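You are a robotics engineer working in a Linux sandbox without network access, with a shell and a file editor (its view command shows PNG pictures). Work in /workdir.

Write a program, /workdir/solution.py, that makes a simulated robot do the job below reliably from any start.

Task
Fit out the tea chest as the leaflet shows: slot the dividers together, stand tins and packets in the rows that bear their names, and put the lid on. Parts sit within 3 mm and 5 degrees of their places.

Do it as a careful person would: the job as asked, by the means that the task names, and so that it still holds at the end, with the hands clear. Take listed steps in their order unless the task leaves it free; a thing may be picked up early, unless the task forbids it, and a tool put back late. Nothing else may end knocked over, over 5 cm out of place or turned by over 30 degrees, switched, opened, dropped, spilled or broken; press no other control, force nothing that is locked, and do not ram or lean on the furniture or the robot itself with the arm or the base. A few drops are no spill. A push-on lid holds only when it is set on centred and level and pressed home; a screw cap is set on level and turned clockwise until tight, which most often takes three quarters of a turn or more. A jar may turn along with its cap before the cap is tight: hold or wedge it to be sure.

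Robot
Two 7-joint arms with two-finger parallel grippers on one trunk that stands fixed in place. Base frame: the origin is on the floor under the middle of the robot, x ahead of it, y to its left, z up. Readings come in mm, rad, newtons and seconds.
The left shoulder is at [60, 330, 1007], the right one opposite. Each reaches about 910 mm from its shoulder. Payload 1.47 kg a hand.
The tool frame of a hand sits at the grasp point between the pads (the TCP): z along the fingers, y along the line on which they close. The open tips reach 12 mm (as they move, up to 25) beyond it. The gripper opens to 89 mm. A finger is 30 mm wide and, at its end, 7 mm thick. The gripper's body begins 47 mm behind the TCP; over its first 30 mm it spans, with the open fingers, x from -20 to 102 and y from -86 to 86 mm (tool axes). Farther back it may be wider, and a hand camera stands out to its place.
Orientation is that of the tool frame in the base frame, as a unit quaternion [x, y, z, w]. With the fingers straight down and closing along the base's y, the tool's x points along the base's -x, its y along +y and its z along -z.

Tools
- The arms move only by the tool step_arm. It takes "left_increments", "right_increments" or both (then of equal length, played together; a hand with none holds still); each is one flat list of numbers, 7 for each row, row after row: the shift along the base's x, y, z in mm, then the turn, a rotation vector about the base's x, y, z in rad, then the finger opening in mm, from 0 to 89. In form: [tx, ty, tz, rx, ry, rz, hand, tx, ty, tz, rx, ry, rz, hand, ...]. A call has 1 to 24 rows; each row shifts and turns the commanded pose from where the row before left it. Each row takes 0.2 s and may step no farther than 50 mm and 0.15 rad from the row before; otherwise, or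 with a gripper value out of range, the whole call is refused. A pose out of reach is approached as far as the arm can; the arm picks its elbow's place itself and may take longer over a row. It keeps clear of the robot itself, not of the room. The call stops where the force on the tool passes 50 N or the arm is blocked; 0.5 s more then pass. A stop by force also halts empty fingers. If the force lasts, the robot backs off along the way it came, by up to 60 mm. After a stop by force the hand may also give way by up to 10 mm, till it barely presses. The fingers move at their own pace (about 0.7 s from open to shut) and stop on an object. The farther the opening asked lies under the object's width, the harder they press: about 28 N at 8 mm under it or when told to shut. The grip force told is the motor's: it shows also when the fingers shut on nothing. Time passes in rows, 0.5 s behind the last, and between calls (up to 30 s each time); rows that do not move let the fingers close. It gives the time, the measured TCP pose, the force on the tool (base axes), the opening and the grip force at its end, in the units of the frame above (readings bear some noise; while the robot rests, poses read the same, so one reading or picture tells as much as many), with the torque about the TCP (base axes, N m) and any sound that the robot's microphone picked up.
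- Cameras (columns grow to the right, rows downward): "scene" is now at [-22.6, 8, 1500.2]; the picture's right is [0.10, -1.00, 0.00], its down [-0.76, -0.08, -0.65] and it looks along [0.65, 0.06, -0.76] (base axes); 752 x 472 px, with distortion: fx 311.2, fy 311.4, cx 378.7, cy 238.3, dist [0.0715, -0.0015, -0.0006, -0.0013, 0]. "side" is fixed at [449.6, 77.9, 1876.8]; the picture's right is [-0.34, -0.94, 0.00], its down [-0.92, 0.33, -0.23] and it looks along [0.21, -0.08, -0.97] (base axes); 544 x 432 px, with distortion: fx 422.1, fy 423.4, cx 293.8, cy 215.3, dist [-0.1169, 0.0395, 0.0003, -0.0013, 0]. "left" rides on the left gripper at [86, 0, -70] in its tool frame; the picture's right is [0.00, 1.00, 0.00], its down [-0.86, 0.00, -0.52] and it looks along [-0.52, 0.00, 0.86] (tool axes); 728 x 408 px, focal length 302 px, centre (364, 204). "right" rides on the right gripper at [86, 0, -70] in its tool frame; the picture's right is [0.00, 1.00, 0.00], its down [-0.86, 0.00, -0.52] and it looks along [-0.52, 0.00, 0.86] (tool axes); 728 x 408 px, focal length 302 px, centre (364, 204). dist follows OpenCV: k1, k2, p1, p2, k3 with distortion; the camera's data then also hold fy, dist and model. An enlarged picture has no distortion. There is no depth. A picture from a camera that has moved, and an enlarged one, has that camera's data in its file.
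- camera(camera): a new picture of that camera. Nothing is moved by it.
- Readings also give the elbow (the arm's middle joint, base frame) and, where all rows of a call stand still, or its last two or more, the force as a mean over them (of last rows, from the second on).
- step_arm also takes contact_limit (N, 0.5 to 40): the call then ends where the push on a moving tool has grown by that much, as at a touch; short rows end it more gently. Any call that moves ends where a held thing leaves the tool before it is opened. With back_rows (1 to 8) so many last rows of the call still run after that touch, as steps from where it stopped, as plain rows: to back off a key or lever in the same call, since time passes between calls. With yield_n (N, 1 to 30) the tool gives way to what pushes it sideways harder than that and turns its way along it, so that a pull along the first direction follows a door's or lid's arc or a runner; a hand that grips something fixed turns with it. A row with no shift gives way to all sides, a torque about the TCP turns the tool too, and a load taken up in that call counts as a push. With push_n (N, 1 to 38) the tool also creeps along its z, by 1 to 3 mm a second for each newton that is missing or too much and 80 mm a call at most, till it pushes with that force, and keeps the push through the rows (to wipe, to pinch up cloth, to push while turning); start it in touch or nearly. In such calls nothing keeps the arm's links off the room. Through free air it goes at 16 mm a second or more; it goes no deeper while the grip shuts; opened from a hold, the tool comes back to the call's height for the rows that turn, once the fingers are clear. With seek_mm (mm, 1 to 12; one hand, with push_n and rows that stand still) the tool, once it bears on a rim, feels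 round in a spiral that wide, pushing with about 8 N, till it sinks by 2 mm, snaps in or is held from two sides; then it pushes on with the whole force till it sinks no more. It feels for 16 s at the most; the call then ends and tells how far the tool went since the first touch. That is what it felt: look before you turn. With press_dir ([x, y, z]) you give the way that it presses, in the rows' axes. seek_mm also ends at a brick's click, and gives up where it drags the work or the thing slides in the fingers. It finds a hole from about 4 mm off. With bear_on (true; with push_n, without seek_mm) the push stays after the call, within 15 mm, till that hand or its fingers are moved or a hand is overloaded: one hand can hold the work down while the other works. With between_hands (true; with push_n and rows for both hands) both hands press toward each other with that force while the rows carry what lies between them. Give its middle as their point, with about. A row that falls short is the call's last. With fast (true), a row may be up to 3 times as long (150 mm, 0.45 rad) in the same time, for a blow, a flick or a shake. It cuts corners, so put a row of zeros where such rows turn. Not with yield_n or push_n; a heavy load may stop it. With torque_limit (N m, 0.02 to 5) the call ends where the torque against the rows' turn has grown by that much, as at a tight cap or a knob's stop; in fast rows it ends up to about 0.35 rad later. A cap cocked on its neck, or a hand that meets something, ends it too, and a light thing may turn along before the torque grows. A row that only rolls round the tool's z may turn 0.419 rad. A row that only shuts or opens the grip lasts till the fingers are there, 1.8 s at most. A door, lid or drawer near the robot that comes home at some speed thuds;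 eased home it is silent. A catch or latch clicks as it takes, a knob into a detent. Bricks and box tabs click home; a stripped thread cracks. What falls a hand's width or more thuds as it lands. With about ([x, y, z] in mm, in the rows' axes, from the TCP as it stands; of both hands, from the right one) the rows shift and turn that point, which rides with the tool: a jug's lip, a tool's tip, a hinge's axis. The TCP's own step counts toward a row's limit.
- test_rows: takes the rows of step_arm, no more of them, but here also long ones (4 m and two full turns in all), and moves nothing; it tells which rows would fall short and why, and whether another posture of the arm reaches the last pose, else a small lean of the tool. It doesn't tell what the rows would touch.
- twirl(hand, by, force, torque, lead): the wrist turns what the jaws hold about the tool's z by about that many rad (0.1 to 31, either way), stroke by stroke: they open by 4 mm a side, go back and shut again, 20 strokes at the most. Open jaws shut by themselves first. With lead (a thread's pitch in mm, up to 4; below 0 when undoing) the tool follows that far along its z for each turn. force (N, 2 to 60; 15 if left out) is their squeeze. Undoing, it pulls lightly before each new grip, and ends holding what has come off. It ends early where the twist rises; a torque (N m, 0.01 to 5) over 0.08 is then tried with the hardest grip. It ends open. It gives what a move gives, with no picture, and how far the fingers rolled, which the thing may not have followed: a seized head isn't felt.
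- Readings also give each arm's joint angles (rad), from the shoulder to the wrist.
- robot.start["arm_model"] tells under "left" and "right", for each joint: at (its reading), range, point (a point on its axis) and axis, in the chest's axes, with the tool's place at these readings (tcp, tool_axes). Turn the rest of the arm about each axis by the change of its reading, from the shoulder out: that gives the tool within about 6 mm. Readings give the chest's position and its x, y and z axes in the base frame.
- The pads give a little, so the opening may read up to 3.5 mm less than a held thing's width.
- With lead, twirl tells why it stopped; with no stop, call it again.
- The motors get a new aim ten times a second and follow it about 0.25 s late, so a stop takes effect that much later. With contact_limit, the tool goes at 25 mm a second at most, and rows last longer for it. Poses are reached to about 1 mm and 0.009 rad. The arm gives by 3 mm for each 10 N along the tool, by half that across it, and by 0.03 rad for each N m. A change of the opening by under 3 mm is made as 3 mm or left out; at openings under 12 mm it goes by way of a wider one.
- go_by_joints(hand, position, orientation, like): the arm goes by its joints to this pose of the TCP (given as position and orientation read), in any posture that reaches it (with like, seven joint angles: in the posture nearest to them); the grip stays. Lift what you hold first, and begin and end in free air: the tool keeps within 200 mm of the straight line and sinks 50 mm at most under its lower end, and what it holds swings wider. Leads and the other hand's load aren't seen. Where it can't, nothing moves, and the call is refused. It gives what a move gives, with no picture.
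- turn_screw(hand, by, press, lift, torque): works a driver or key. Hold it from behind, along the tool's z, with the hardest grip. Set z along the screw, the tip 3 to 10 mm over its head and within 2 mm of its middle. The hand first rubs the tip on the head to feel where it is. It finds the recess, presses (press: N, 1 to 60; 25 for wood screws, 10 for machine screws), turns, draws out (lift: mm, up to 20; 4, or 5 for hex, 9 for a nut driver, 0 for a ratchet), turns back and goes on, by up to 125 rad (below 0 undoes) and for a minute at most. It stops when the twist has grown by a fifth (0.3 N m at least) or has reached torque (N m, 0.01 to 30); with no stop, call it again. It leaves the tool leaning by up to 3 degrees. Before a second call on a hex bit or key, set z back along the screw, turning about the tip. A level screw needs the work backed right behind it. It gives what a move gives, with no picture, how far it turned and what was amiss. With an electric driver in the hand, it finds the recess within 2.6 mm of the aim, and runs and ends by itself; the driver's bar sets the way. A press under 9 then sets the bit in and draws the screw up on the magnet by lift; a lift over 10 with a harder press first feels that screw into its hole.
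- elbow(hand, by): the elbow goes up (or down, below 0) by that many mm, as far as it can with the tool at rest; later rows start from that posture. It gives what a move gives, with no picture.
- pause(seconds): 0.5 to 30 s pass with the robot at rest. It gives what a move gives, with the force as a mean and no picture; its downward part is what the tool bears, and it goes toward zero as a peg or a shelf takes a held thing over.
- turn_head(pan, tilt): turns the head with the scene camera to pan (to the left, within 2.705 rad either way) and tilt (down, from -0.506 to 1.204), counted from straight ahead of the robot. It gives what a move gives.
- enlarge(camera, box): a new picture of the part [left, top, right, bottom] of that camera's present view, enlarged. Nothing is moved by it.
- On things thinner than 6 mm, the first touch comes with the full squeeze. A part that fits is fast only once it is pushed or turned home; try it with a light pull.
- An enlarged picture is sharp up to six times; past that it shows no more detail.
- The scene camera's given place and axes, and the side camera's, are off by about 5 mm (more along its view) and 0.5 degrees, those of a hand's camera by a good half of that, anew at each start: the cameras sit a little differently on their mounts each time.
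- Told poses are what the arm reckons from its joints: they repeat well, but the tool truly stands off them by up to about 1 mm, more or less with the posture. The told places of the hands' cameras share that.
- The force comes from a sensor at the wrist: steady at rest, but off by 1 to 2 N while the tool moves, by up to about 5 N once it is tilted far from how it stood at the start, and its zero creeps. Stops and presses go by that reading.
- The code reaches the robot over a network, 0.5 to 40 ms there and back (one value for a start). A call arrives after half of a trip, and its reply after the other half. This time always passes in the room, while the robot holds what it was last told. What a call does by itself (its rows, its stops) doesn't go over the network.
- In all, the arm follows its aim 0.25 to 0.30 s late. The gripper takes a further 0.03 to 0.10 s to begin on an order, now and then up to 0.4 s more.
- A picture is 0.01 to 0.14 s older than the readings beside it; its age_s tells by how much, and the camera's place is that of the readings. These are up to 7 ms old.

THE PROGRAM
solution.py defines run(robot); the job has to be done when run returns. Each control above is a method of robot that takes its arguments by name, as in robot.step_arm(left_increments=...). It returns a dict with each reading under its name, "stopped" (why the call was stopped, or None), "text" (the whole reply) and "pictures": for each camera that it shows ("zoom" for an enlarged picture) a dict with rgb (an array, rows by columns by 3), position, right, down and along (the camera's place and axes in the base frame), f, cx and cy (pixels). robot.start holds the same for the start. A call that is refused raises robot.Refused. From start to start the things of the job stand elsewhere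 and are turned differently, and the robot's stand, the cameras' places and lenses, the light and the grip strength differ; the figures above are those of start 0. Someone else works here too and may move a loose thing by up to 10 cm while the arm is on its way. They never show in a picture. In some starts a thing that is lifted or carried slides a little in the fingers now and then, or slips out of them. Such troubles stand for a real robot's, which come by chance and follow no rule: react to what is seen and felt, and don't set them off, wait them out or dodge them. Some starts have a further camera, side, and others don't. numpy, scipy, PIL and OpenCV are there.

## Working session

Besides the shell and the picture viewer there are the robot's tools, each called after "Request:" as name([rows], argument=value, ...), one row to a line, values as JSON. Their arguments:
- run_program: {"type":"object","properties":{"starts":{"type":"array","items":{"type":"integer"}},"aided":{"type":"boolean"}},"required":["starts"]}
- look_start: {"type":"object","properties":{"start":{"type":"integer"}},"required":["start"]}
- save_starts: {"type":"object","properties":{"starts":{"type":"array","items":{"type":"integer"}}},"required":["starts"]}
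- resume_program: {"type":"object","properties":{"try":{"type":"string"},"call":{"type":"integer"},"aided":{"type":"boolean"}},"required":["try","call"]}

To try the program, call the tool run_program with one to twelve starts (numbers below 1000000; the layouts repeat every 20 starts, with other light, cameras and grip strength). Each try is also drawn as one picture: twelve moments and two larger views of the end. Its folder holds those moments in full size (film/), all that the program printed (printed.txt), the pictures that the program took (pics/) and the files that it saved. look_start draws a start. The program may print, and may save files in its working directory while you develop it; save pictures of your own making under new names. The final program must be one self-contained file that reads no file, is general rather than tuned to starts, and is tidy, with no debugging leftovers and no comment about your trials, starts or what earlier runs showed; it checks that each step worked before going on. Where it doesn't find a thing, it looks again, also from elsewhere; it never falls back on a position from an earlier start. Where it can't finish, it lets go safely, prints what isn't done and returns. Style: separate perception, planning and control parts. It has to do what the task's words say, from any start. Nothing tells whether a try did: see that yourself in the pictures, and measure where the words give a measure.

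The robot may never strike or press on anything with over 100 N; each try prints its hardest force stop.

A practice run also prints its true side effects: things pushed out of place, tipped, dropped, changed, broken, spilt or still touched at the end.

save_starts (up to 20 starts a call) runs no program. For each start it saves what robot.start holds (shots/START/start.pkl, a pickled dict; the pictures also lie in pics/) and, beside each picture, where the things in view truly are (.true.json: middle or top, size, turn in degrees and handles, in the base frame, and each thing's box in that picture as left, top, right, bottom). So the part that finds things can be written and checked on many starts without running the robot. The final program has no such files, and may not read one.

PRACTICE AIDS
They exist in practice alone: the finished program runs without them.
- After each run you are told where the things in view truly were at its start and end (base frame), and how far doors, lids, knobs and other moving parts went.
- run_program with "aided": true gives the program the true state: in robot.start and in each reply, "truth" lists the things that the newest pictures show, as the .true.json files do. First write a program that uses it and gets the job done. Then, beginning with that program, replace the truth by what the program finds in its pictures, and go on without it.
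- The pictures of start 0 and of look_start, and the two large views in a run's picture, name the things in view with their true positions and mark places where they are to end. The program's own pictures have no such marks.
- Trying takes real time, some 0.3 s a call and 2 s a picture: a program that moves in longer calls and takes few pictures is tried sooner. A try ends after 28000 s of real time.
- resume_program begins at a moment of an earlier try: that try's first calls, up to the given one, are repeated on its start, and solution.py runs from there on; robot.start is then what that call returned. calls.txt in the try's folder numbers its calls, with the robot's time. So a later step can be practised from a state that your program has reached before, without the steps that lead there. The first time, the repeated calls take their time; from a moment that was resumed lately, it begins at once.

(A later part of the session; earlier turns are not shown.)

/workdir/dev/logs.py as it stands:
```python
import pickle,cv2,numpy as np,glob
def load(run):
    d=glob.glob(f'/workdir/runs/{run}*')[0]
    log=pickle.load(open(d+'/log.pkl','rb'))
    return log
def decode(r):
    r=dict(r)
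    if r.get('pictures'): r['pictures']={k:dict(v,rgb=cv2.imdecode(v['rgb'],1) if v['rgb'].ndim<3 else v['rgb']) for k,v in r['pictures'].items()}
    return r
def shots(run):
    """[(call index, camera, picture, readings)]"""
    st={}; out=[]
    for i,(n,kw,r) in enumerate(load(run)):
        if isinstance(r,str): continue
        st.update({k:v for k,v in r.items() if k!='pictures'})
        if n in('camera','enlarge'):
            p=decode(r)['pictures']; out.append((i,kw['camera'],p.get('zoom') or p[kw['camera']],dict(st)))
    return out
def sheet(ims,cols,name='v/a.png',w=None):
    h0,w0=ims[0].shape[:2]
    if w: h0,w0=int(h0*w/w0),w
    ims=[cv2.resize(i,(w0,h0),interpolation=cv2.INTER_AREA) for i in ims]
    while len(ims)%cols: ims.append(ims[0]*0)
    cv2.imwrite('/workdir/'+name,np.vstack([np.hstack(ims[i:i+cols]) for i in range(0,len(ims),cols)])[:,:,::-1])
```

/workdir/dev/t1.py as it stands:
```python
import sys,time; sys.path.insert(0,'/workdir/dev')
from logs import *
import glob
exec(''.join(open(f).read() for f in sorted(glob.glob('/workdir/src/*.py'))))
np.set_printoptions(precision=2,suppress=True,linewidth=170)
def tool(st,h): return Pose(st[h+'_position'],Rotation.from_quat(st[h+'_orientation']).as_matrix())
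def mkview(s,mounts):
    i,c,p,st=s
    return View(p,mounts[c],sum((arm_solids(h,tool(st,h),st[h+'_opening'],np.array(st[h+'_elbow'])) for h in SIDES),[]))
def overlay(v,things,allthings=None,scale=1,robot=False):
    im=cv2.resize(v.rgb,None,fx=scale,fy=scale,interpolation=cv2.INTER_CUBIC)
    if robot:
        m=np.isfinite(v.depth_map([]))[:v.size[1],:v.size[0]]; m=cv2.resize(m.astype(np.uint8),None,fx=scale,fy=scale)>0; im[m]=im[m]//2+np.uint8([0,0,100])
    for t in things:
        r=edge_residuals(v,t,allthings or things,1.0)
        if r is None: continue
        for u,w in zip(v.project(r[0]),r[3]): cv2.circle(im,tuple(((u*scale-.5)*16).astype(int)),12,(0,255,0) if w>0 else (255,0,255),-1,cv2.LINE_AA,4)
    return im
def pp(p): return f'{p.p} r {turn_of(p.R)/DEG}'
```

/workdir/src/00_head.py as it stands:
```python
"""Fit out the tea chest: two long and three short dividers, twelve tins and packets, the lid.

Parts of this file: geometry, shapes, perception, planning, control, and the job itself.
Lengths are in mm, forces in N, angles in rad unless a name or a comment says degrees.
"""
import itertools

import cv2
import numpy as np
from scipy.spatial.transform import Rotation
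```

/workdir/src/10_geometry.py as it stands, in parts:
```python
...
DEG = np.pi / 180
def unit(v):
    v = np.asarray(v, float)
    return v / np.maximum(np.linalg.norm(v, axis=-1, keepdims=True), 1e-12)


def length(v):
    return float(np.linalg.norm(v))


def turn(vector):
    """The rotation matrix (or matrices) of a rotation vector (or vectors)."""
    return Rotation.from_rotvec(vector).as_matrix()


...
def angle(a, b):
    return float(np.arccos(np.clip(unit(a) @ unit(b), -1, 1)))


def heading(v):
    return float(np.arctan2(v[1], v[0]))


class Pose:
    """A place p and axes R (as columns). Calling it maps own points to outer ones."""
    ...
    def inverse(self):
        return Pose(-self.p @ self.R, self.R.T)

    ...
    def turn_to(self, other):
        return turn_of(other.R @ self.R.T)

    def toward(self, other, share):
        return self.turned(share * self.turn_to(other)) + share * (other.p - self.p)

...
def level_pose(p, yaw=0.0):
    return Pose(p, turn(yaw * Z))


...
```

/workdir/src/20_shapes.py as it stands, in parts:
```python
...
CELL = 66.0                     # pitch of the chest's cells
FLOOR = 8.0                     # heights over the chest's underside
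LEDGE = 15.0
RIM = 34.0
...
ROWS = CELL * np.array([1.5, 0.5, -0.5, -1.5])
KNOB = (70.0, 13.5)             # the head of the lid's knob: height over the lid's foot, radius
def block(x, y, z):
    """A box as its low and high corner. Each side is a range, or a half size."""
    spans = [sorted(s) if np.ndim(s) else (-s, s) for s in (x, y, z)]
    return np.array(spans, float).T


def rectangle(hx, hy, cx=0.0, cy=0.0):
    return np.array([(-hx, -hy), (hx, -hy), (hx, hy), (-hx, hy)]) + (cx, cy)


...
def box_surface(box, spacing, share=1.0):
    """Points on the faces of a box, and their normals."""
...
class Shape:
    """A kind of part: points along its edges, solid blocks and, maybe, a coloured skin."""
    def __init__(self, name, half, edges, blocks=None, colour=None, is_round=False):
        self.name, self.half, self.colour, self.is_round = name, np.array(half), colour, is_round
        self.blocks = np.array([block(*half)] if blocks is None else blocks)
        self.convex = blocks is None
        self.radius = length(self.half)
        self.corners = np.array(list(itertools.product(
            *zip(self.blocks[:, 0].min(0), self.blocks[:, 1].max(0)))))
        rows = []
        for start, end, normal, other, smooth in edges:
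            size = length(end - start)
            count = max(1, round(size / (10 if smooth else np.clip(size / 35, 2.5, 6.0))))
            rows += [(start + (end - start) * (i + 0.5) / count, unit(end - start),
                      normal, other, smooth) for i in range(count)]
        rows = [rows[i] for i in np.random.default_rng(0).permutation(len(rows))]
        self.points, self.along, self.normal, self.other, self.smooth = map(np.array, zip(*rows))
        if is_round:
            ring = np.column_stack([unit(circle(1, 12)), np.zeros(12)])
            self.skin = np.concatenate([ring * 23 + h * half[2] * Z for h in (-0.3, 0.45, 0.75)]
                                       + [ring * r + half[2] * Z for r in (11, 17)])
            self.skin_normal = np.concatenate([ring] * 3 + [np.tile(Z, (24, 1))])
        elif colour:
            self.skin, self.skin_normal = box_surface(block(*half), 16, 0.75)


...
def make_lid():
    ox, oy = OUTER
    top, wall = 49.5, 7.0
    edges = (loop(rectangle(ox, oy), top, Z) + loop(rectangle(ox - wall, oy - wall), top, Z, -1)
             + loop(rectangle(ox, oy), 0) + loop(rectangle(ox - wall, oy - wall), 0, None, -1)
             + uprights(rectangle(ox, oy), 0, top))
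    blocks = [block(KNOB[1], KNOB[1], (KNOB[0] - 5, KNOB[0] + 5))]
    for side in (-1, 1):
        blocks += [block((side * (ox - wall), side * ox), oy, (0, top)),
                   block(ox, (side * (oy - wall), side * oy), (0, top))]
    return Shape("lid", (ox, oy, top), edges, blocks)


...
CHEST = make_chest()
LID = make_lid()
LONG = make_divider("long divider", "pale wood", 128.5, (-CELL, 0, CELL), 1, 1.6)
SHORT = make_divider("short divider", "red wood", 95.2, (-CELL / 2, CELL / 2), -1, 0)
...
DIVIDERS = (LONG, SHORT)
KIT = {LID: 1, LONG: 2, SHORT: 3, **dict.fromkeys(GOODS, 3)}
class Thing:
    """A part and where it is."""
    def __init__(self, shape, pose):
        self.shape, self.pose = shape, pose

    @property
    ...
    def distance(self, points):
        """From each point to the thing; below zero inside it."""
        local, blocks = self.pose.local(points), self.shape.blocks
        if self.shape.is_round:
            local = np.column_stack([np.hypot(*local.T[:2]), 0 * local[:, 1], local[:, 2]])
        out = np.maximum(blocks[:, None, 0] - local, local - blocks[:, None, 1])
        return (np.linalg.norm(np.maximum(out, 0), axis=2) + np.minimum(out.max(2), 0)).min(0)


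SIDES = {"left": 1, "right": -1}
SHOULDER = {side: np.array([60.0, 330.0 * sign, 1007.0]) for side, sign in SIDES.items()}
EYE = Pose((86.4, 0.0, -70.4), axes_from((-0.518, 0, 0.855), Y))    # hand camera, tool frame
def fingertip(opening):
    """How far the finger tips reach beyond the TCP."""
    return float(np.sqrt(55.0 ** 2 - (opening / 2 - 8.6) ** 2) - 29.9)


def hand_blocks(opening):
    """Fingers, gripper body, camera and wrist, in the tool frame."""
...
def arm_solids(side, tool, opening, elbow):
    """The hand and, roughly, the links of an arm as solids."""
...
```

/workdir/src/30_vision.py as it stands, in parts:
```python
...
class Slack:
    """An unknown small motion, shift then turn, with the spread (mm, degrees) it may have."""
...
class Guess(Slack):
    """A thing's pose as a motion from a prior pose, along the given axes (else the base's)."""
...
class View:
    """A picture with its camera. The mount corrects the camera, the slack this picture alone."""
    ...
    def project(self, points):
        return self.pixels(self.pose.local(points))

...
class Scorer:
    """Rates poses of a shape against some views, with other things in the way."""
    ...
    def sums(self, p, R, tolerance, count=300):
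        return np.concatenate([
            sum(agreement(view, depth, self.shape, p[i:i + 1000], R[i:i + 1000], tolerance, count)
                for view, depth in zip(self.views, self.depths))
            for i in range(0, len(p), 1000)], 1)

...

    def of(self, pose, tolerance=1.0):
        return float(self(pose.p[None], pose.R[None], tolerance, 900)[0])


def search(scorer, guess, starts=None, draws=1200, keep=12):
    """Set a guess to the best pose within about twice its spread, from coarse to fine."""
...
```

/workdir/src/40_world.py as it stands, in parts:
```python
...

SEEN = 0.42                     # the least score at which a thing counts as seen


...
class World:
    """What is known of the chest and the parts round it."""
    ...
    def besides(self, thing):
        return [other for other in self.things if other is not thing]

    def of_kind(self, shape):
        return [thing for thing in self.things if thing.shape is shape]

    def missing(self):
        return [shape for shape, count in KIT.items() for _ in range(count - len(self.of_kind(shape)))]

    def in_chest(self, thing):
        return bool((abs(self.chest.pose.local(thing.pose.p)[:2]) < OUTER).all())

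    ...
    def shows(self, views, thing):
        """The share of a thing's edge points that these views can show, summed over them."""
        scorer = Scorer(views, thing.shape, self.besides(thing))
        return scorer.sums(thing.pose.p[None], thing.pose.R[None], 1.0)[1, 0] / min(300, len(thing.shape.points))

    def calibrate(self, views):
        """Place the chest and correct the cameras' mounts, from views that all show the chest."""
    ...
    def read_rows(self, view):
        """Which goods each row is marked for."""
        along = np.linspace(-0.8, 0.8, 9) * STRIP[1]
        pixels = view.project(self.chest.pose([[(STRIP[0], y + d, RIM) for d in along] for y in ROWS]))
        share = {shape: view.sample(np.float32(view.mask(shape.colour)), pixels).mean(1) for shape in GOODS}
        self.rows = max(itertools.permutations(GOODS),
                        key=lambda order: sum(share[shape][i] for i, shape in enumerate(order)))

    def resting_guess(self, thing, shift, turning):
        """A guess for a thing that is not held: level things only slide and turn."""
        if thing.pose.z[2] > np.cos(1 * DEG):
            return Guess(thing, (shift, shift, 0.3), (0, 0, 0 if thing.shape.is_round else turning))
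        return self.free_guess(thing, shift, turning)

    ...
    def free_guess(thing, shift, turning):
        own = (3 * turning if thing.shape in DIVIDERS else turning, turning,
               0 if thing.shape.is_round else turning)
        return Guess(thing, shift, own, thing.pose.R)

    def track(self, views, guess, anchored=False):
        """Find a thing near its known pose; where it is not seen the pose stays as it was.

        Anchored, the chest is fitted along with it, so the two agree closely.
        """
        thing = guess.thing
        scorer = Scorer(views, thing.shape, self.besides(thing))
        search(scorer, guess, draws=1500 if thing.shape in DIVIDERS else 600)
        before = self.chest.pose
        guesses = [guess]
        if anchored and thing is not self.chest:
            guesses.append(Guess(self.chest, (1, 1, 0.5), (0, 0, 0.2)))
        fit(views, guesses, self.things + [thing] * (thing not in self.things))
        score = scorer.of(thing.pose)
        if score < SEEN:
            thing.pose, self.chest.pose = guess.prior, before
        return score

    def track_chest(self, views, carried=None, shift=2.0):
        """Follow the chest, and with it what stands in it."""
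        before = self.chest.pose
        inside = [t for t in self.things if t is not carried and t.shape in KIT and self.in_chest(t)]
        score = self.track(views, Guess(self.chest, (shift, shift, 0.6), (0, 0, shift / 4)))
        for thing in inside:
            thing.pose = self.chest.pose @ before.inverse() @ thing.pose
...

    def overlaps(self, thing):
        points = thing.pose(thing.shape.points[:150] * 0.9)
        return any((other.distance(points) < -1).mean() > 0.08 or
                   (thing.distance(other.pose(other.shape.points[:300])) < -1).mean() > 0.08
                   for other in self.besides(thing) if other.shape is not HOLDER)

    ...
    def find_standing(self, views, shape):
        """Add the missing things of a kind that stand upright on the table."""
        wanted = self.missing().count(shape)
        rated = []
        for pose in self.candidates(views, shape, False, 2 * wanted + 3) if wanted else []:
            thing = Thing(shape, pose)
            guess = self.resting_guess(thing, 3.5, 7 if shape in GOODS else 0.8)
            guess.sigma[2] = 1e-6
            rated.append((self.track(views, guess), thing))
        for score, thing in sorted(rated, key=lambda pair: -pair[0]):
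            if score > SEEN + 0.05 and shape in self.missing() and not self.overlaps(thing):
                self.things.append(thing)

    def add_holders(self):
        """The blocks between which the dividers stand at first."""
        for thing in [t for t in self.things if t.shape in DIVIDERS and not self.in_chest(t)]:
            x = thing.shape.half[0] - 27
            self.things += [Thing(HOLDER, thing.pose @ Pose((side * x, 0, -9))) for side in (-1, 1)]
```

```bash
cd /workdir && python3 - <<'E'
import re
p='src/30_vision.py'; s=open(p).read()
s=s.replace('''    def of(self, pose, tolerance=1.0):
        return float(self(pose.p[None], pose.R[None], tolerance, 900)[0])
''','''    def of(self, pose):
        """The share of a pose's visible edges that the pictures bear out, if its colour shows."""
        edges, shown, colour, skin = self.sums(pose.p[None], pose.R[None], 1.0, 900)[:, 0]
        return float(edges / (shown + 6) * min(1, 4 * (colour + 1) / (skin + 4)))
''')
open(p,'w').write(s)
p='src/20_shapes.py'; s=open(p).read()
s=s.replace('''        self.convex = blocks is None
''','''        self.hull, self.convex = self.blocks, blocks is None
''')
s=s.replace('''    return Shape("lid", (ox, oy, top), edges, blocks)
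''','''    lid = Shape("lid", (ox, oy, top), edges, blocks)
    lid.hull = np.array(blocks + [block(ox, oy, (top - 3, top))])      # with its clear pane
    return lid
''')
s=s.replace('''        local, blocks = self.pose.local(points), self.shape.blocks
        if self.shape.is_round:
            local = np.column_stack([np.hypot(*local.T[:2]), 0 * local[:, 1], local[:, 2]])
        out = np.maximum(blocks[:, None, 0] - local, local - blocks[:, None, 1])
        return (np.linalg.norm(np.maximum(out, 0), axis=2) + np.minimum(out.max(2), 0)).min(0)
''','''        local = self.pose.local(points)
        if self.shape.is_round:
            local = np.column_stack([np.hypot(*local.T[:2]), 0 * local[:, 1], local[:, 2]])
        return block_distance(self.shape.hull, local)
''')
s=s.replace('''def rectangle(hx''','''def block_distance(blocks, points):
    out = np.maximum(blocks[:, None, 0] - points, points - blocks[:, None, 1])
    return (np.linalg.norm(np.maximum(out, 0), axis=2) + np.minimum(out.max(2), 0)).min(0)


def rectangle(hx''')
open(p,'w').write(s)
p='src/40_world.py'; s=open(p).read()
s=s.replace('''SEEN = 0.42                     # the least score at which a thing counts as seen
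''','''SEEN = 0.5                      # the least score at which a thing counts as seen
SURE = 0.6                      # the score from which no other pose is looked for
''')
open(p,'w').write(s)
p='src/00_head.py'; s=open(p).read()
s=s.replace('import itertools','import functools\nimport itertools')
open(p,'w').write(s)
E
cat > src/50_planning.py <<'E'

# ======================================================================================
# Planning: places, reach, grasps and ways
# ======================================================================================

REACH = 640.0                   # the longest span from shoulder to wrist that is planned for
DOWN = np.diag([1.0, -1.0, -1.0])


class Place:
    """Where the leaflet puts a part, in the chest's frame."""

    def __init__(self, shape, position, yaw=0.0):
        self.shape, self.local = shape, level_pose(position, yaw)

    def goals(self, chest):
        """The poses that fill the place, each with what it costs: words should face the front."""
        step = 180 if self.shape not in GOODS else 15 if self.shape.is_round else 90
        return [(self.pose(chest) @ level_pose((0, 0, 0), degrees * DEG),
                 40.0 * (self.shape in GOODS and degrees != 0)) for degrees in range(0, 360, step)]

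    def pose(self, chest):
        return chest.pose @ self.local

    def nearest_goal(self, chest, pose):
        return min((goal for goal, _ in self.goals(chest)), key=lambda goal: length(pose.turn_to(goal)))

    def misfit(self, chest, thing):
        """How far a thing is from this place, as a share of what is allowed."""
        goal = self.nearest_goal(chest, thing.pose)
        turned = angle(goal.z, thing.pose.z) if self.shape.is_round else length(goal.turn_to(thing.pose))
        allowed = (5 if self.shape in GOODS else 10 if self.shape is None else 4) * DEG
        return max(length(thing.pose.p - goal.p) / 3, turned / allowed)


def leaflet(rows):
    """The places in the order in which they are filled."""
    middle = FLOOR + LONG.half[2]
    places = [Place(LONG, (x, 0, middle), np.pi / 2) for x in (-CELL / 2, CELL / 2)]
    places += [Place(SHORT, (0, y, middle)) for y in (-CELL, 0, CELL)]
    places += [Place(shape, (x, ROWS[rows.index(shape)], FLOOR + shape.half[2]))
               for shape in GOODS for x in (CELL, 0, -CELL)]
    return places + [Place(LID, (0, 0, LEDGE))]


def tool_axes(azimuth, lean=0.0, roll=0.0):
    """Fingers down, camera toward an azimuth; leant toward that, then rolled about it (degrees)."""
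    return turn(azimuth * DEG * Z) @ turn(roll * DEG * X) @ turn(-lean * DEG * Y) @ DOWN


def bearing(side, tool):
    return heading(tool.p - SHOULDER[side])


def swing_and_azimuth(tool, near):
    """A tool's tilt as a rotation vector, and the azimuth of its camera nearest to a given one."""
    swing = unit(np.cross(-Z, tool.z)) * angle(-Z, tool.z)
    return swing, near + (heading(turn(-swing) @ tool.x) - near + np.pi) % (2 * np.pi) - np.pi


def in_reach(side, tool):
    offset = tool.p - SHOULDER[side]
    along = offset @ tool.z
    if np.hypot(along - 246.8, length(offset - along * tool.z) - 76) > REACH:
        return False
    ahead = bearing(side, tool)
    swing, azimuth = swing_and_azimuth(tool, ahead)
    return length(swing) < 56 * DEG and abs(azimuth - ahead) < 150 * DEG


def between(side, start, end, pace, azimuth=None):
    """Poses from start to end, at most a pace apart; the wrist turns within its range."""
    swing_a, azimuth_a = swing_and_azimuth(start, bearing(side, start) if azimuth is None else azimuth)
    swing_b, azimuth_b = swing_and_azimuth(end, bearing(side, end))
    turning = np.hypot(length(swing_b - swing_a), azimuth_b - azimuth_a)
    count = int(np.ceil(max(length(end.p - start.p) / pace, turning / min(0.13, pace / 100), 1e-3)))
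    return [Pose(start.p + share * (end.p - start.p), turn(swing_a + share * (swing_b - swing_a))
                 @ turn((azimuth_a + share * (azimuth_b - azimuth_a)) * Z) @ DOWN)
            for share in np.arange(1, count + 1) / count]


@functools.lru_cache(maxsize=None)
def hand_points(opening):
    return np.concatenate([box_surface(box, 7 if box[1, 2] > -20 else 18)[0]
                           for box in hand_blocks(opening)])


def clearance(points, things, table):
    """The least distance from some points to the table and these things."""
    least = points[:, 2].min() - table
    for thing in things:
        corners = thing.corners
        near = ((points > corners.min(0) - 15) & (points < corners.max(0) + 15)).all(1)
        if near.any():
            least = min(least, thing.distance(points[near]).min())
    return least


class Grasp:
    """A way to hold a thing: the tool in the thing's frame as it closes, and once it holds it."""

    def __init__(self, closing, openings, cost, holding=None):
        self.closing, self.openings, self.cost = closing, openings, cost
        self.holding = holding or closing


def tool_at(tip, axes, opening):
    return Pose(np.asarray(tip) - fingertip(opening) * axes[:, 2], axes)


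@functools.lru_cache(maxsize=None)
def goods_grasps(shape):
    """Across the top, with the fingers' lowest corners above the dividers once it is in its cell."""
    width, lowest = 2 * shape.half[0], 2 * LONG.half[2] + 2.5 - shape.half[2]
    grasps = []
    for azimuth in range(-180, 180, 15 if shape.is_round else 90):
        for lean in range(-54, 55, 3):
            axes = tool_axes(azimuth, lean)
            uphill = axes[:, 0] * np.sign(lean)
            tip = lowest * Z + 15 * uphill[2] * Z + min(abs(lean) / 3, 5) * uphill * (1, 1, 0)
            cost = abs(lean - 6) + 8 * (lean < 0) + abs(azimuth) / 6
            grasps.append(Grasp(tool_at(tip, axes, width), (width + 17, width + 11, width + 6), cost))
    return grasps


@functools.lru_cache(maxsize=None)
def divider_grasps(shape):
    """A pinch at the middle of the upper edge. Rolled, it tips the divider in its holders."""
    top, thickness = shape.half[2], 2 * shape.half[1]
    grasps = []
    for azimuth, lean, roll in itertools.product((0, 180), (15, 10, 0, 25), range(-40, 41, 2)):
        axes, depth = tool_axes(azimuth, lean, roll), 12 - min(abs(roll) / 10, 3)
        facing_sign = np.sign(axes[1, 2]) or 1.0
        tipped = turn(facing_sign * min(abs(roll), 11) * DEG * X)
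        foot = np.array([0, 0.6 * facing_sign * (roll != 0), -top])
        near = foot + tipped @ (0, -facing_sign * thickness / 2, 2 * top - depth)
        far = foot + tipped @ (0, facing_sign * thickness / 2, 2 * top)
        tip = near + axes[:, 1] * ((far - near) @ axes[:, 1]) / 2
        holding = tool_at((0, 0, top - depth), tool_axes(azimuth, lean), thickness)
        grasps.append(Grasp(tool_at(tip, axes, thickness), (22, 18, 14), abs(roll) + abs(lean - 14) / 2, holding))
    return grasps


@functools.lru_cache(maxsize=None)
def lid_grasps(_):
    """By the head of the knob."""
    return [Grasp(tool_at((KNOB[0] - 12) * Z, tool_axes(azimuth, lean), 2 * KNOB[1]), (54,), abs(lean - 10))
            for azimuth in range(-180, 180, 30) for lean in range(-20, 31, 5)]


def grasps_of(shape):
    return (goods_grasps if shape in GOODS else divider_grasps if shape in DIVIDERS else lid_grasps)(shape)


def grip_width(shape):
    return 2 * (KNOB[1] if shape is LID else shape.half[1])


class Transfer:
    """A planned move of a thing: which arm, how it holds it, and where it leaves it."""

    def __init__(self, thing, side, grasp, opening, goal, cost):
        self.thing, self.side, self.grasp, self.opening = thing, side, grasp, opening
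        self.goal, self.cost = goal, cost

    @property
    def tool(self):
        return self.thing.pose @ self.grasp.closing


def hover_over(thing, tool, opening):
    """The tool raised, and drawn back as it points, till the fingers are over the thing."""
    way = unit(Z - (thing.shape in DIVIDERS) * tool.z * 3)
    lowest = tool(hand_points(opening))[:, 2].min()
    return tool + way * (thing.corners[:, 2].max() + 8 - lowest) / way[2]


def free_opening(world, thing, side, grasp):
    """The widest opening with which the hand gets round a thing untouched, or None."""
    tool, others = thing.pose @ grasp.closing, world.besides(thing)
    for opening in grasp.openings:
        hover = hover_over(thing, tool, opening)
        poses = [tool.toward(hover, share) for share in (0, 0.5, 1)]
        if in_reach(side, hover) and all(
                clearance(pose(hand_points(opening)), others, world.table) > 2 for pose in poses):
            return opening
    return None


def plan_transfer(world, thing, goals, sides=tuple(SIDES)):
    """The best way to bring a thing to one of the goals (pose, cost), or None."""
    options = []
    for grasp, side in itertools.product(grasps_of(thing.shape), sides):
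        tool = thing.pose @ grasp.closing
        if in_reach(side, tool):
            cost = grasp.cost + abs(swing_and_azimuth(tool, bearing(side, tool))[1] - bearing(side, tool)) * 2
            cost += 20 * (side != ("right" if thing.shape in GOODS else "left"))
            options += [(cost + extra, side, grasp, goal) for goal, extra in goals]
    openings, others = {}, world.besides(thing)
    for cost, side, grasp, goal in sorted(options, key=lambda option: option[0]):
        tool = goal @ grasp.holding
        if openings.get((side, grasp), 0) is None or not (in_reach(side, tool) and in_reach(side, tool + 60 * Z)):
            continue
        if (side, grasp) not in openings:
            openings[side, grasp] = free_opening(world, thing, side, grasp)
        if openings[side, grasp] and clearance(tool(hand_points(grasp.openings[-1])), others, world.table) > 1.5:
            return Transfer(thing, side, grasp, openings[side, grasp], goal, cost)
    return None


def way_over(side, start, end, points, things, table, margin):
    """Corners of a way up, across and down that keeps points of the tool frame clear."""
    for rise in range(0, 300, 4):
        height = max(start.p[2], end.p[2]) + rise
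        corners = [pose + (height - pose.p[2]) * Z for pose in (start, end)]
        if all(clearance(pose(points), things, table) > margin for pose in between(side, *corners, 14)[:-1]):
            break
    return [*corners, end]
E
cat > src/60_control.py <<'E'

# ======================================================================================
# Control: the arms and the cameras
# ======================================================================================

class Trouble(Exception):
    """A step did not go as planned; the scene has to be looked at anew."""


class Arm:
    """One arm, with the thing that it holds."""

    def __init__(self, rig, side):
        self.rig, self.side = rig, side
        self.aim = min(self.opening, 88.0)
        self.load, self.in_hand, self.zero = None, None, np.zeros(3)
        self.home = Pose((430, 420 * SIDES[side], 1000), tool_axes(0, 10))

    def reading(self, name):
        return self.rig.readings[f"{self.side}_{name}"]

    @property
    def pose(self):
        return Pose(self.reading("position"), Rotation.from_quat(self.reading("orientation")).as_matrix())

    @property
    def opening(self):
        return float(self.reading("opening"))

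    @property
    def force(self):
        return np.array(self.reading("wrist_force")) - self.zero

    @property
    def solids(self):
        return arm_solids(self.side, self.pose, self.opening, np.array(self.reading("elbow")))

    def tare(self):
        self.zero = np.array(self.reading("wrist_force"))

    def take(self, thing, in_hand):
        self.load, self.in_hand = thing, in_hand
        thing.pose = self.pose @ in_hand

    def tool_for(self, pose):
        """The tool's pose that puts the held thing at this pose."""
        return pose @ self.in_hand.inverse()

    def send(self, steps, touch=None):
        """Play steps (shift, turn). With touch (N), stop at a touch and return whether one came."""
        limit = {} if touch is None else {"contact_limit": touch}
        for first in range(0, len(steps), 24):
            rows = [float(v) for step in steps[first:first + 24] for v in (*step, self.aim)]
            stopped = self.rig.call("step_arm", **{f"{self.side}_increments": rows}, **limit)["stopped"]
            if self.load:
                self.load.pose = self.pose @ self.in_hand
                if self.opening < grip_width(self.load.shape) - 4 or "left the tool" in (stopped or ""):
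                    raise Trouble(f"the {self.load.shape.name} slipped out of the fingers")
            if stopped and touch is None:
                raise Trouble(f"the {self.side} arm stopped: {stopped}")
            if stopped:
                return True
        return False

    def move(self, *corners, pace=40.0, touch=None):
        """Go through these poses in straight lines, pausing at each."""
        here, steps = self.pose, []
        azimuth = bearing(self.side, here) + SIDES[self.side] * self.reading("joint angles")[6]
        for corner in corners:
            if steps and length(corner.p - here.p) < 0.5 and length(here.turn_to(corner)) < 0.005:
                continue
            steps += [np.zeros(6)] * bool(steps)
            for pose in between(self.side, here, corner, pace, azimuth):
                steps.append(np.r_[pose.p - here.p, here.turn_to(pose)])
                here = pose
            azimuth = None
        touched = self.send(steps, touch)
        if not touched and length(self.pose.p - here.p) > 12:
            raise Trouble(f"the {self.side} arm fell short")
        return touched

    def settle(self, target, tries=3):
        """Correct the last bit, which the joints' friction holds back."""
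        for _ in range(tries):
            if length(self.pose.p - target.p) < 0.7 and length(self.pose.turn_to(target)) < 0.007:
                break
            self.move(target, pace=10)

    def nudge(self, shift, turning=(0, 0, 0), rows=1, touch=None):
        """Shift and turn the arm's aim, wherever the tool itself stands."""
        return self.send([np.r_[shift, turning] / rows] * rows, touch)

    def grip(self, opening):
        self.aim = float(np.clip(opening, 0, 88))
        self.send([np.zeros(6)])

    def let_go(self, opening):
        self.load = None
        self.grip(opening)

    def unfold(self):
        """Go home, into the posture that the work is planned for."""
        try:
            self.rig.call("go_by_joints", hand=self.side, position=self.home.p.tolist(),
                          orientation=Rotation.from_matrix(self.home.R).as_quat().tolist(),
                          like=[0.0, -0.4, 0.0, 2.3, 0.0, 0.9, 0.0])
        except self.rig.robot.Refused:
            pass
        if length(self.pose.p - self.home.p) > 20 or length(self.pose.turn_to(self.home)) > 0.1:
            self.move(self.home)


class Rig:
    """The robot: its latest readings, its arms and its cameras."""

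    def __init__(self, robot):
        self.robot, self.readings = robot, dict(robot.start)
        self.arms = {side: Arm(self, side) for side in SIDES}
        self.mounts = {"scene": Slack(6, 0.6), "left": Slack(3, 0.35), "right": Slack(3, 0.35)}
        self.head = None

    def call(self, name, **arguments):
        reply = getattr(self.robot, name)(**arguments)
        self.readings.update(reply)
        return reply

    def as_view(self, camera, picture):
        return View(picture, self.mounts[camera], [s for arm in self.arms.values() for s in arm.solids])

    def turn_head(self, pan, tilt):
        self.call("turn_head", pan=pan, tilt=tilt)
        self.head = self.as_view("scene", self.call("camera", camera="scene")["pictures"]["scene"])

    def view(self, side):
        return self.as_view(side, self.call("camera", camera=side)["pictures"][side])

    def enlarge(self, camera, low, high, size):
        """A view that takes in these pixels of a camera's picture, as large as is sharp."""
        half = size * np.clip(((high - low) / size).max(), 1 / 6, 1) / 2
        middle = np.clip((low + high) / 2, half, size - half)
        box = [int(round(v)) for v in (*(middle - half), *(middle + half))]
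        return self.as_view(camera, self.call("enlarge", camera=camera, box=box)["pictures"]["zoom"])

    def zoom(self, camera, points):
        """A view that takes in these points."""
        if camera == "scene":
            pixels, size = self.head.project(points), self.head.size
        else:
            seen, size = (self.arms[camera].pose @ EYE).local(points), np.array([728, 408])
            pixels = size / 2 + 302 * seen[:, :2] / np.maximum(seen[:, 2:], 1)
        return self.enlarge(camera, pixels.min(0) - 6, pixels.max(0) + 6, size)
E
```

```text
(no output)
```

```bash
cd /workdir && python3 - <<'E'
p='src/40_world.py'; s=open(p).read()
a=s.index('    def track(self'); b=s.index('    def overlaps')
s=s[:a]+'''    def track(self, views, guess, anchored=False):
        """Find a thing near its known pose; where it is not seen the pose stays as it was.

        Anchored, the chest is fitted along with it, so the two agree closely.
        """
        thing, before = guess.thing, self.chest.pose
        contents = [t for t in self.besides(thing) if t.shape in KIT and self.in_chest(t) and not t.held]
        scorer = Scorer(views, thing.shape, self.besides(thing))
        search(scorer, guess, draws=600 if thing.shape in GOODS else 1500)
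        guesses = [guess] + [Guess(self.chest, (1, 1, 0.5), (0, 0, 0.2))] * anchored
        fit(views, guesses, self.things + [thing] * (thing not in self.things))
        score = scorer.of(thing.pose)
        if score < SEEN:
            thing.pose, self.chest.pose = guess.prior, before
        for other in contents:
            other.pose = self.chest.pose @ before.inverse() @ other.pose
        return score

    def track_chest(self, views):
        """Follow the chest, and with it what stands in it. Tells whether it was seen."""
        return any(self.track(views, Guess(self.chest, (shift, shift, 0.6), (0, 0, shift / 3))) >= SEEN
                   for shift in (1.5, 7))

'''+s[b:]
s=s.replace('''            if score > SEEN + 0.05 and shape''','''            if score > SEEN and shape''')
open(p,'w').write(s)
p='src/20_shapes.py'; s=open(p).read()
s=s.replace("self.shape, self.pose = shape, pose\n","self.shape, self.pose, self.held = shape, pose, False\n")
open(p,'w').write(s)
p='src/50_planning.py'; s=open(p).read()
s=s.replace('''        allowed = (5 if self.shape in GOODS else 10 if self.shape is None else 4) * DEG
        return max(length(thing.pose.p - goal.p) / 3, turned / allowed)''','''        return max(length(thing.pose.p - goal.p) / 3, turned / (5 * DEG))''')
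open(p,'w').write(s)
p='src/60_control.py'; s=open(p).read()
s=s.replace('''        thing.pose = self.pose @ in_hand

''','''        thing.pose, thing.held = self.pose @ in_hand, True

    def forget_load(self):
        if self.load:
            self.load.held, self.load = False, None

''')
s=s.replace('''                    raise Trouble(f"the {self.load.shape.name} slipped out of the fingers")''','''                    name = self.load.shape.name
                    self.forget_load()
                    raise Trouble(f"the {name} slipped out of the fingers")''')
s=s.replace('''        self.load = None
        self.grip(opening)''','''        self.forget_load()
        self.grip(opening)''')
open(p,'w').write(s)
E
cat > src/65_lookout.py <<'E'

# ======================================================================================
# Looking: which pictures to take, to keep the world up to date
# ======================================================================================

class Lookout:
    def __init__(self, rig):
        self.rig, self.world = rig, None

    def find_chest(self):
        for pan, tilt in ((0.0, 0.8), (0.4, 0.8), (-0.4, 0.8), (0.0, 1.1), (0.0, 0.5)):
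            self.rig.turn_head(pan, tilt)
            size = self.rig.head.size
            for share in (0.25, 0.15):
                chest = find_chest(self.rig.enlarge("scene", size * (0.5 - share), size * (0.5 + share), size))
                if chest:
                    return chest
        raise Trouble("the chest was not found")

    def begin(self):
        """Find the chest, and bring all cameras to agree on where it is."""
        for _ in range(3):
            self.world = World(self.find_chest())
            chest = self.world.chest
            views = [self.rig.zoom("scene", chest.corners)]
            for side, sign in SIDES.items():
                arm = self.rig.arms[side]
                for shift, azimuth, lean in (((-30, 10 * sign, 172), 0, 15), ((-50, 75 * sign, 155), -83 * sign, 25)):
                    arm.move(Pose(chest.pose.p + shift, tool_axes(azimuth, lean)))
                    views.append(self.rig.view(side))
                arm.move(arm.home)
            if len({id(view.mount) for view in self.world.calibrate(views)}) == len(self.rig.mounts):
                self.world.read_rows(views[0])
                return
        raise Trouble("the cameras do not agree on the chest")

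    def tiles(self, middles):
        """Scene views of patches of the table, given by their middles from the chest's."""
        patch = np.array(list(itertools.product((-130, 180), (-165, 165), (0, 50))))
        return [self.rig.zoom("scene", self.world.chest.pose.p + (*middle, 0) + patch) for middle in middles]

    def survey(self):
        """Check every known part against new pictures, and look for those that are missing."""
        world = self.world
        views = self.tiles([(0, 0), (0, 300), (0, -300)])
        if not world.track_chest(views):
            world.chest.pose = self.find_chest().pose
            views = self.tiles([(0, 0), (0, 300), (0, -300)])
            world.track_chest(views)
        for thing in [t for t in world.things if t.shape in KIT]:
            if world.shows(views, thing) > 0.2 and world.track(views, world.resting_guess(thing, 2, 1)) < SEEN:
                world.things.remove(thing)
        for shape in KIT:
            world.find_standing(views, shape)

    def look_at(self, arm, thing):
        """Make sure of a resting thing with the hand's camera."""
        world, views = self.world, [self.rig.view(arm.side)]
        inside = world.in_chest(thing) and world.track_chest(views)
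        turning = 3 if thing.shape in GOODS else 0.7
        if world.track(views, world.resting_guess(thing, 2, turning), inside) < SEEN:
            raise Trouble(f"the {thing.shape.name} is not where it was")

    def views_of_work(self, arm, thing, helper=None):
        """The thing and the chest from the hand, and for large things from afar as well."""
        views = [self.rig.view(arm.side)]
        if thing.shape not in GOODS:
            points = np.concatenate([thing.corners, self.world.chest.corners])
            views += [self.rig.zoom(camera, points) for camera in ["scene"] + [helper.side] * bool(helper)] \
                if helper else [self.rig.zoom("scene", points)]
        for view in views[1:]:
            view.slack = Slack(0.7, 0.05)
        if not self.world.track_chest(views):
            raise Trouble("the chest is not where it was")
        return views

    def measure_load(self, arm, helper=None):
        """Measure how the held thing sits in the fingers, and where the chest is from it."""
        thing, tool = arm.load, arm.pose
        views = self.views_of_work(arm, thing, helper)
        askew = 1.5 if thing.shape is LID else 0.7
        for scale in (1, 3):
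            guess = Guess(thing, scale * np.array([2, 0.4, 2]), scale * np.array([askew, 3, askew]),
                          tool.R, tool((0, 0, 18)))
            if self.world.track(views, guess, anchored=True) >= SEEN:
                arm.take(thing, tool.inverse() @ thing.pose)
                return
        raise Trouble(f"the {thing.shape.name} is not seen in the hand")

    def check_placed(self, arm, thing, helper=None):
        views = self.views_of_work(arm, thing, helper)
        if self.world.track(views, self.world.free_guess(thing, 1.5, 1.0), anchored=True) < SEEN:
            raise Trouble(f"the {thing.shape.name} is not where it was let go")
E
cat > src/70_skills.py <<'E'

# ======================================================================================
# Skills: taking, carrying and placing
# ======================================================================================

class Hands:
    def __init__(self, rig, lookout):
        self.rig, self.lookout, self.world = rig, lookout, lookout.world

    def travel(self, arm, end):
        """Go up, across and down to a pose, clear of all things."""
        points, margin, pace = hand_points(round(max(arm.aim, arm.opening))), 14, 45
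        if arm.load:
            points = np.concatenate([points, arm.in_hand(arm.load.shape.points[:500])])
            margin, pace = 9 + 6 * (arm.load.shape is LONG), 25
        things = self.world.besides(arm.load)
        arm.move(*way_over(arm.side, arm.pose, end, points, things, self.world.table, margin), pace=pace)

    def park(self, arm):
        if length(arm.pose.p - arm.home.p) > 5:
            lifted = arm.pose + max(0, self.world.table + 130 - arm.pose.p[2]) * Z
            arm.move(lifted, arm.home)

    def post_helper(self, arm):
        """Set the other hand where its camera sees the chest from the side."""
        helper = next(other for other in self.rig.arms.values() if other is not arm)
        sign = SIDES[helper.side]
        post = Pose(self.world.chest.pose.p + (-30, 290 * sign, 190), tool_axes(90 * sign, -20))
        if length(helper.pose.p - post.p) > 15:
            helper.aim = 88.0
            self.travel(helper, post)
        return helper

    def approach(self, plan):
        """Hover over a thing and look at it. Tells whether the plan still fits."""
        arm, planned = self.rig.arms[plan.side], plan.tool
        arm.aim = float(plan.opening)
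        self.travel(arm, hover_over(plan.thing, planned, plan.opening))
        self.lookout.look_at(arm, plan.thing)
        return length(plan.tool.p - planned.p) < 3 and length(planned.turn_to(plan.tool)) < 5 * DEG

    def take(self, plan):
        arm, thing, tool = self.rig.arms[plan.side], plan.thing, plan.tool
        width = grip_width(thing.shape)
        hover = hover_over(thing, tool, plan.opening)
        arm.settle(hover, 1)
        if arm.move(tool, pace=5, touch=7):
            raise Trouble(f"the fingers met something at the {thing.shape.name}")
        arm.settle(tool, 1)
        arm.tare()
        arm.grip(width - 14)
        if not width - 3.5 < arm.opening < width + 6:
            arm.grip(plan.opening)
            raise Trouble(f"the fingers missed the {thing.shape.name}")
        arm.take(thing, (arm.pose.inverse() @ tool) @ plan.grasp.holding.inverse())
        if thing.shape in DIVIDERS:
            self.draw_out(arm, plan)

    @staticmethod
    def draw_out(arm, plan):
        """Draw a divider out of its holders, along the way in which it leans."""
        rolled = (plan.grasp.closing.z - plan.grasp.holding.z) @ plan.grasp.holding.y
        back = -10 * rolled * unit(arm.pose.y * (1, 1, 0))
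        arm.send([np.r_[2 * Z + share * back, 0, 0, 0] for share in np.array([1, 1, 1, 1, 2, 2, 2, 2, 2, 2]) / 14])

    def stand(self, arm, place, goal):
        """Stand a tin or packet in its cell."""
        thing = arm.load
        self.travel(arm, arm.tool_for(goal) + 38 * Z)
        self.lookout.measure_load(arm)
        target = arm.tool_for(place.nearest_goal(self.world.chest, goal))
        arm.move(target + 34 * Z, target + 5 * Z, pace=12)
        arm.settle(target + 5 * Z, 2)
        arm.move(target + -1 * Z, pace=2, touch=5)
        self.leave(arm, grip_width(thing.shape) + 7)
        self.lookout.check_placed(arm, thing)

    def leave(self, arm, opening):
        thing = arm.load
        arm.let_go(opening)
        arm.move(hover_over(thing, arm.pose, round(opening)) + 4 * Z, pace=15)

    @staticmethod
    def feel(arm, shift=(0, 0, 0), turning=(0, 0, 0), lean=(0, 0, 0)):
        """A small step that also gives way sideways, till the tool leans with the given force."""
        give = np.clip(0.35 * (arm.force + lean) * (1, 1, 0), -1.2, 1.2)
        arm.nudge(shift + give, turning, rows=1 + int(length(shift) / 2))

    def enter(self, arm, seat):
        """Get both ends of a divider inside the walls: dip one, lay it to its wall, then level."""
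        half_length, _, half_height = arm.load.shape.half
        out = seat.x * (np.sign(arm.pose.x @ seat.x) or 1)
        corner = seat.p + half_length * out - half_height * Z
        tilt, dip = 9.5 / (2 * half_length) * np.cross(Z, out), 5.0
        entry = arm.tool_for(seat.turned(tilt, corner) + ((RIM - FLOOR - dip) * Z - 1.6 * out))
        arm.move(entry + (dip + 5) * Z, pace=8)
        arm.settle(entry + (dip + 5) * Z)
        arm.tare()
        for _ in range(3):
            arm.nudge(-(dip + 5) / 3 * Z, rows=2)
            if arm.force[2] > 2:
                return False
        lean = 2.0 * out
        for _ in range(10):
            if arm.force @ out < -1.2:
                break
            self.feel(arm, lean=lean)
        touch = corner + (RIM - FLOOR) * Z
        for _ in range(4):
            self.feel(arm, arm.pose.turned(-tilt / 4, touch).p - arm.pose.p, -tilt / 4, lean)
            for _ in range(3):
                if arm.force @ out < -0.8 and arm.force[2] < 2:
                    break
                self.feel(arm, lean=1.5 * lean)
        arm.nudge(0.5 * (arm.force @ out) * out - 0.5 * out)
        return True

    def push_home(self, arm, seat):
        """Lower a divider to its seat, working it to and fro where its slots catch."""
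        sweeps = itertools.chain(*([side * 3.5 * seat.x] * 4 for side in (-1, 1, -1, 1)))
        for _ in range(45):
            height, push = arm.load.pose.p[2] - seat.p[2], arm.force[2]
            if height < 2 and push > 7 or height < -2:
                return True
            if height < 4 or push < 3.5:
                self.feel(arm, -np.clip(3 - 0.4 * push, 1.2, 3) * Z)
                if push > 12:
                    return False
                continue
            lean = next(sweeps, None)
            if lean is None:
                return False
            self.feel(arm, 0.3 * (push - 4.5) * Z, lean=lean * -np.sign(arm.pose.x @ seat.x))
        return False

    def slot_in(self, arm, place, goal):
        """Slot a divider into the chest."""
        thing, helper = arm.load, self.post_helper(arm)
        self.travel(arm, arm.tool_for(goal) + 46 * Z)
        for _ in range(4):
            self.lookout.measure_load(arm, helper)
            seat = place.nearest_goal(self.world.chest, goal)
            if self.enter(arm, seat) and self.push_home(arm, seat):
                self.leave(arm, 20)
                self.lookout.check_placed(arm, thing, helper)
                return
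            arm.move(arm.pose + (seat.p[2] + 46 - thing.pose.p[2]) * Z, pace=6)
        raise Trouble(f"the {thing.shape.name} does not go in")

    def cover(self, arm, place, goal):
        """Put the lid on and press it home."""
        thing = arm.load
        self.travel(arm, arm.tool_for(goal) + 56 * Z)
        self.lookout.measure_load(arm)
        for _ in range(4):
            arm.move(*(arm.tool_for(place.nearest_goal(self.world.chest, goal)) + height * Z
                       for height in (max(thing.pose.p[2] - goal.p[2], 28), 28)), pace=8)
            self.lookout.measure_load(arm)
            seat = place.nearest_goal(self.world.chest, goal)
            arm.settle(arm.tool_for(seat) + 25 * Z)
            arm.tare()
            for _ in range(20):
                self.feel(arm, -(3 if arm.force[2] < 3 else 1.5) * Z)
                if arm.force[2] > 12:
                    break
            if thing.pose.p[2] - seat.p[2] < 2.5:
                self.leave(arm, 54)
                self.lookout.check_placed(arm, thing)
                return
            arm.move(arm.pose + (seat.p[2] + 32 - thing.pose.p[2]) * Z, pace=6)
            self.lookout.measure_load(arm)
        raise Trouble("the lid does not go on")

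    def put_down(self, arm, origin):
        """Get rid of a held thing safely: back where it was, or a divider right where it is."""
        shape = arm.load.shape
        if shape not in DIVIDERS:
            self.travel(arm, arm.tool_for(origin) + 20 * Z)
        lowest = arm.load.corners[:, 2].min() - self.world.table
        arm.move(arm.pose + -(lowest + 8) * Z, pace=3, touch=6)
        self.leave(arm, grip_width(shape) + 10)
E
cat > src/80_job.py <<'E'

# ======================================================================================
# The job
# ======================================================================================

GOOD_ENOUGH = 0.72              # the share of the allowed error up to which a part is left be


class Job:
    def __init__(self, robot):
        self.rig = Rig(robot)
        self.lookout = Lookout(self.rig)
        self.world = self.hands = self.origin = None
        self.places = []

    def occupant(self, place):
        return next((thing for thing in self.world.of_kind(place.shape)
                     if place.misfit(self.world.chest, thing) < GOOD_ENOUGH), None)

    def open_places(self):
        return [place for place in self.places if not self.occupant(place)]

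    def begin(self):
        for arm in self.rig.arms.values():
            arm.unfold()
        self.lookout.begin()
        self.world, self.hands = self.lookout.world, Hands(self.rig, self.lookout)
        self.places = leaflet(self.world.rows)
        self.lookout.survey()
        self.world.add_holders()
        self.read_words()

    def read_words(self):
        pass

    def step_back(self):
        """Empty the hands, take them out of the way and look at everything."""
        for arm in self.rig.arms.values():
            if arm.load:
                self.hands.put_down(arm, self.origin)
            self.hands.park(arm)
        self.lookout.survey()

    def choose(self, place):
        """The best transfer of a loose thing to a place."""
        chest = self.world.chest
        placed = [self.occupant(other) for other in self.places]
        loose = [thing for thing in self.world.of_kind(place.shape) if thing not in placed]
        plans = [plan_transfer(self.world, thing, place.goals(chest)) for thing in loose]
        plans = [plan for plan in plans if plan]
        if not plans:
            raise Trouble(f"no {place.shape.name} is at hand")
        return min(plans, key=lambda plan: plan.cost + length(plan.thing.pose.p - plan.goal.p) / 30)

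    def fill(self, place):
        for _ in range(3):
            plan = self.choose(place)
            for arm in self.rig.arms.values():
                if arm.side != plan.side and place.shape not in DIVIDERS:
                    self.hands.park(arm)
            if self.hands.approach(plan):
                break
        self.origin = plan.thing.pose
        self.hands.take(plan)
        skill = (self.hands.stand if place.shape in GOODS else
                 self.hands.slot_in if place.shape in DIVIDERS else self.hands.cover)
        skill(self.rig.arms[plan.side], place, plan.goal)

    def work(self):
        self.begin()
        looked, troubles = True, 0
        for _ in range(60):
            to_do = self.open_places()
            try:
                if not looked and (not to_do or to_do[0].shape is LID):
                    self.step_back()
                    looked = True
                elif to_do:
                    looked = False
                    self.fill(to_do[0])
                else:
                    return
            except Trouble as trouble:
                print(f"Looking again: {trouble}.")
                troubles += 1
                self.step_back()
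                looked = True
                if troubles > 5:
                    return


def run(robot):
    job = Job(robot)
    try:
        job.work()
    except Trouble as trouble:
        print(f"Stopped: {trouble}.")
    left = [place.shape.name for place in job.open_places()] if job.places else ["everything"]
    print("Not done: " + ", ".join(left) + "." if left else "The tea chest is fitted out.")
E
cat > dev/t6.py <<'E'
exec(open('/workdir/dev/t1.py').read())
chest=Thing(CHEST,Pose([669,40,728])); W=World(chest)
W.things+=[Thing(LID,Pose([769,352,728]))]+[Thing(LONG,level_pose([x,40,742],np.pi/2)) for x in(819,859)]+[Thing(SHORT,level_pose([x,345,742],np.pi/2)) for x in(558,594,630)]
for x,row in((769,(0,1,2,3)),(684,(2,3,0,1)),(599,(0,1,2,3))):
    for y,k in zip((-160,-236,-312,-388),row): W.things.append(Thing(GOODS[k],Pose([x,y,728+GOODS[k].half[2]])))
W.add_holders()
J=Job.__new__(Job); J.world=W; J.places=leaflet(GOODS)
def desc(T):
    sw,az=swing_and_azimuth(T,0); return f'{T.p.round()} az {az/DEG:.0f} swing {(sw/DEG).round()[:2]}'
if __name__=='__main__':
  for pl in J.places:
    t0=time.time(); p=J.choose(pl); T=p.goal@p.grasp.holding
    pts=np.concatenate([hand_points(30),p.grasp.holding.inverse()(p.thing.shape.points[:500])])
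    w=way_over(p.side,p.tool,T+38*Z,pts,W.besides(p.thing),728,9)
    print(pl.shape.name[:5],p.thing.pose.p[:2],p.side[0],p.opening,desc(p.tool),'->',desc(T),f'c {p.cost:.0f} rise {w[0].p[2]-p.tool.p[2]:.0f} {time.time()-t0:.1f}s',in_reach(p.side,w[0]),in_reach(p.side,w[1]))
    p.thing.pose=p.goal
E
python3 dev/t6.py
```

```text
long  [819.  40.] l 18 [809.  46. 769.] az -93 swing [-15. -20.] -> [636.  46. 778.] az -90 swing [-15.   0.] c 23 rise 47 0.2s True True
long  [859.  40.] l 22 [844.  46. 769.] az -94 swing [-16. -31.] -> [702.  46. 779.] az -90 swing [-15.   0.] c 35 rise 48 0.1s True True
short [594. 345.] l 22 [594. 339. 768.] az 90 swing [15. -0.] -> [663. -26. 776.] az 0 swing [  0. -15.] c 4 rise 70 0.6s True True
short [558. 345.] l 22 [558. 339. 768.] az 90 swing [15. -0.] -> [663.  40. 776.] az 0 swing [  0. -15.] c 4 rise 70 0.5s True True
short [630. 345.] l 14 [623. 339. 768.] az 91 swing [ 15. -10.] -> [663. 106. 777.] az 0 swing [  0. -15.] c 14 rise 63 0.4s True True
milk  [ 599. -160.] l 64.0 [ 599. -160.  783.] az 0 swing [ 0. -6.] -> [735. 139. 791.] az 0 swing [ 0. -6.] c 21 rise 46 0.3s True True
milk  [ 769. -160.] r 64.0 [ 768. -160.  785.] az 15 swing [  4. -14.] -> [668. 139. 793.] az 15 swing [  4. -14.] c 12 rise 46 0.2s True True
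milk  [ 684. -312.] r 64.0 [ 684. -312.  783.] az 0 swing [ 0. -6.] -> [603. 139. 791.] az 0 swing [ 0. -6.] c 0 rise 62 0.2s True True
cocoa [ 769. -236.] r 64.0 [ 765. -236.  785.] az 0 swing [  0. -21.] -> [731.  73. 793.] az 0 swing [  0. -21.] c 15 rise 46 0.3s True True
cocoa [ 599. -236.] r 64.0 [ 599. -236.  783.] az 0 swing [ 0. -6.] -> [669.  73. 791.] az 0 swing [ 0. -6.] c 0 rise 46 0.2s True True
cocoa [ 684. -388.] r 64.0 [ 684. -388.  783.] az 0 swing [ 0. -6.] -> [603.  73. 791.] az 0 swing [ 0. -6.] c 0 rise 62 0.2s True True
tea p [ 684. -160.] r 61.0 [ 683. -160.  785.] az 0 swing [  0. -12.] -> [734.   7. 793.] az 0 swing [  0. -12.] c 7 rise 46 0.1s True True
tea p [ 599. -312.] r 61.0 [ 599. -312.  783.] az 0 swing [ 0. -6.] -> [669.   7. 791.] az 0 swing [ 0. -6.] c 0 rise 46 0.1s True True
tea p [ 769. -312.] r 61.0 [ 769. -312.  783.] az 0 swing [ 0. -6.] -> [603.   7. 791.] az 0 swing [ 0. -6.] c 0 rise 70 0.2s True True
sugar [ 684. -236.] r 61.0 [ 684. -236.  783.] az 0 swing [ 0. -6.] -> [735. -59. 791.] az 0 swing [ 0. -6.] c 0 rise 46 0.1s True True
sugar [ 599. -388.] r 61.0 [ 599. -388.  783.] az 0 swing [ 0. -6.] -> [669. -59. 791.] az 0 swing [ 0. -6.] c 0 rise 46 0.1s True True
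sugar [ 769. -388.] r 61.0 [ 769. -388.  783.] az 0 swing [ 0. -6.] -> [603. -59. 791.] az 0 swing [ 0. -6.] c 0 rise 66 0.2s True True
lid [769. 352.] l 54 [765. 352. 811.] az 0 swing [  0. -10.] -> [665.  40. 826.] az 0 swing [  0. -10.] c 0 rise 73 0.1s True True
```

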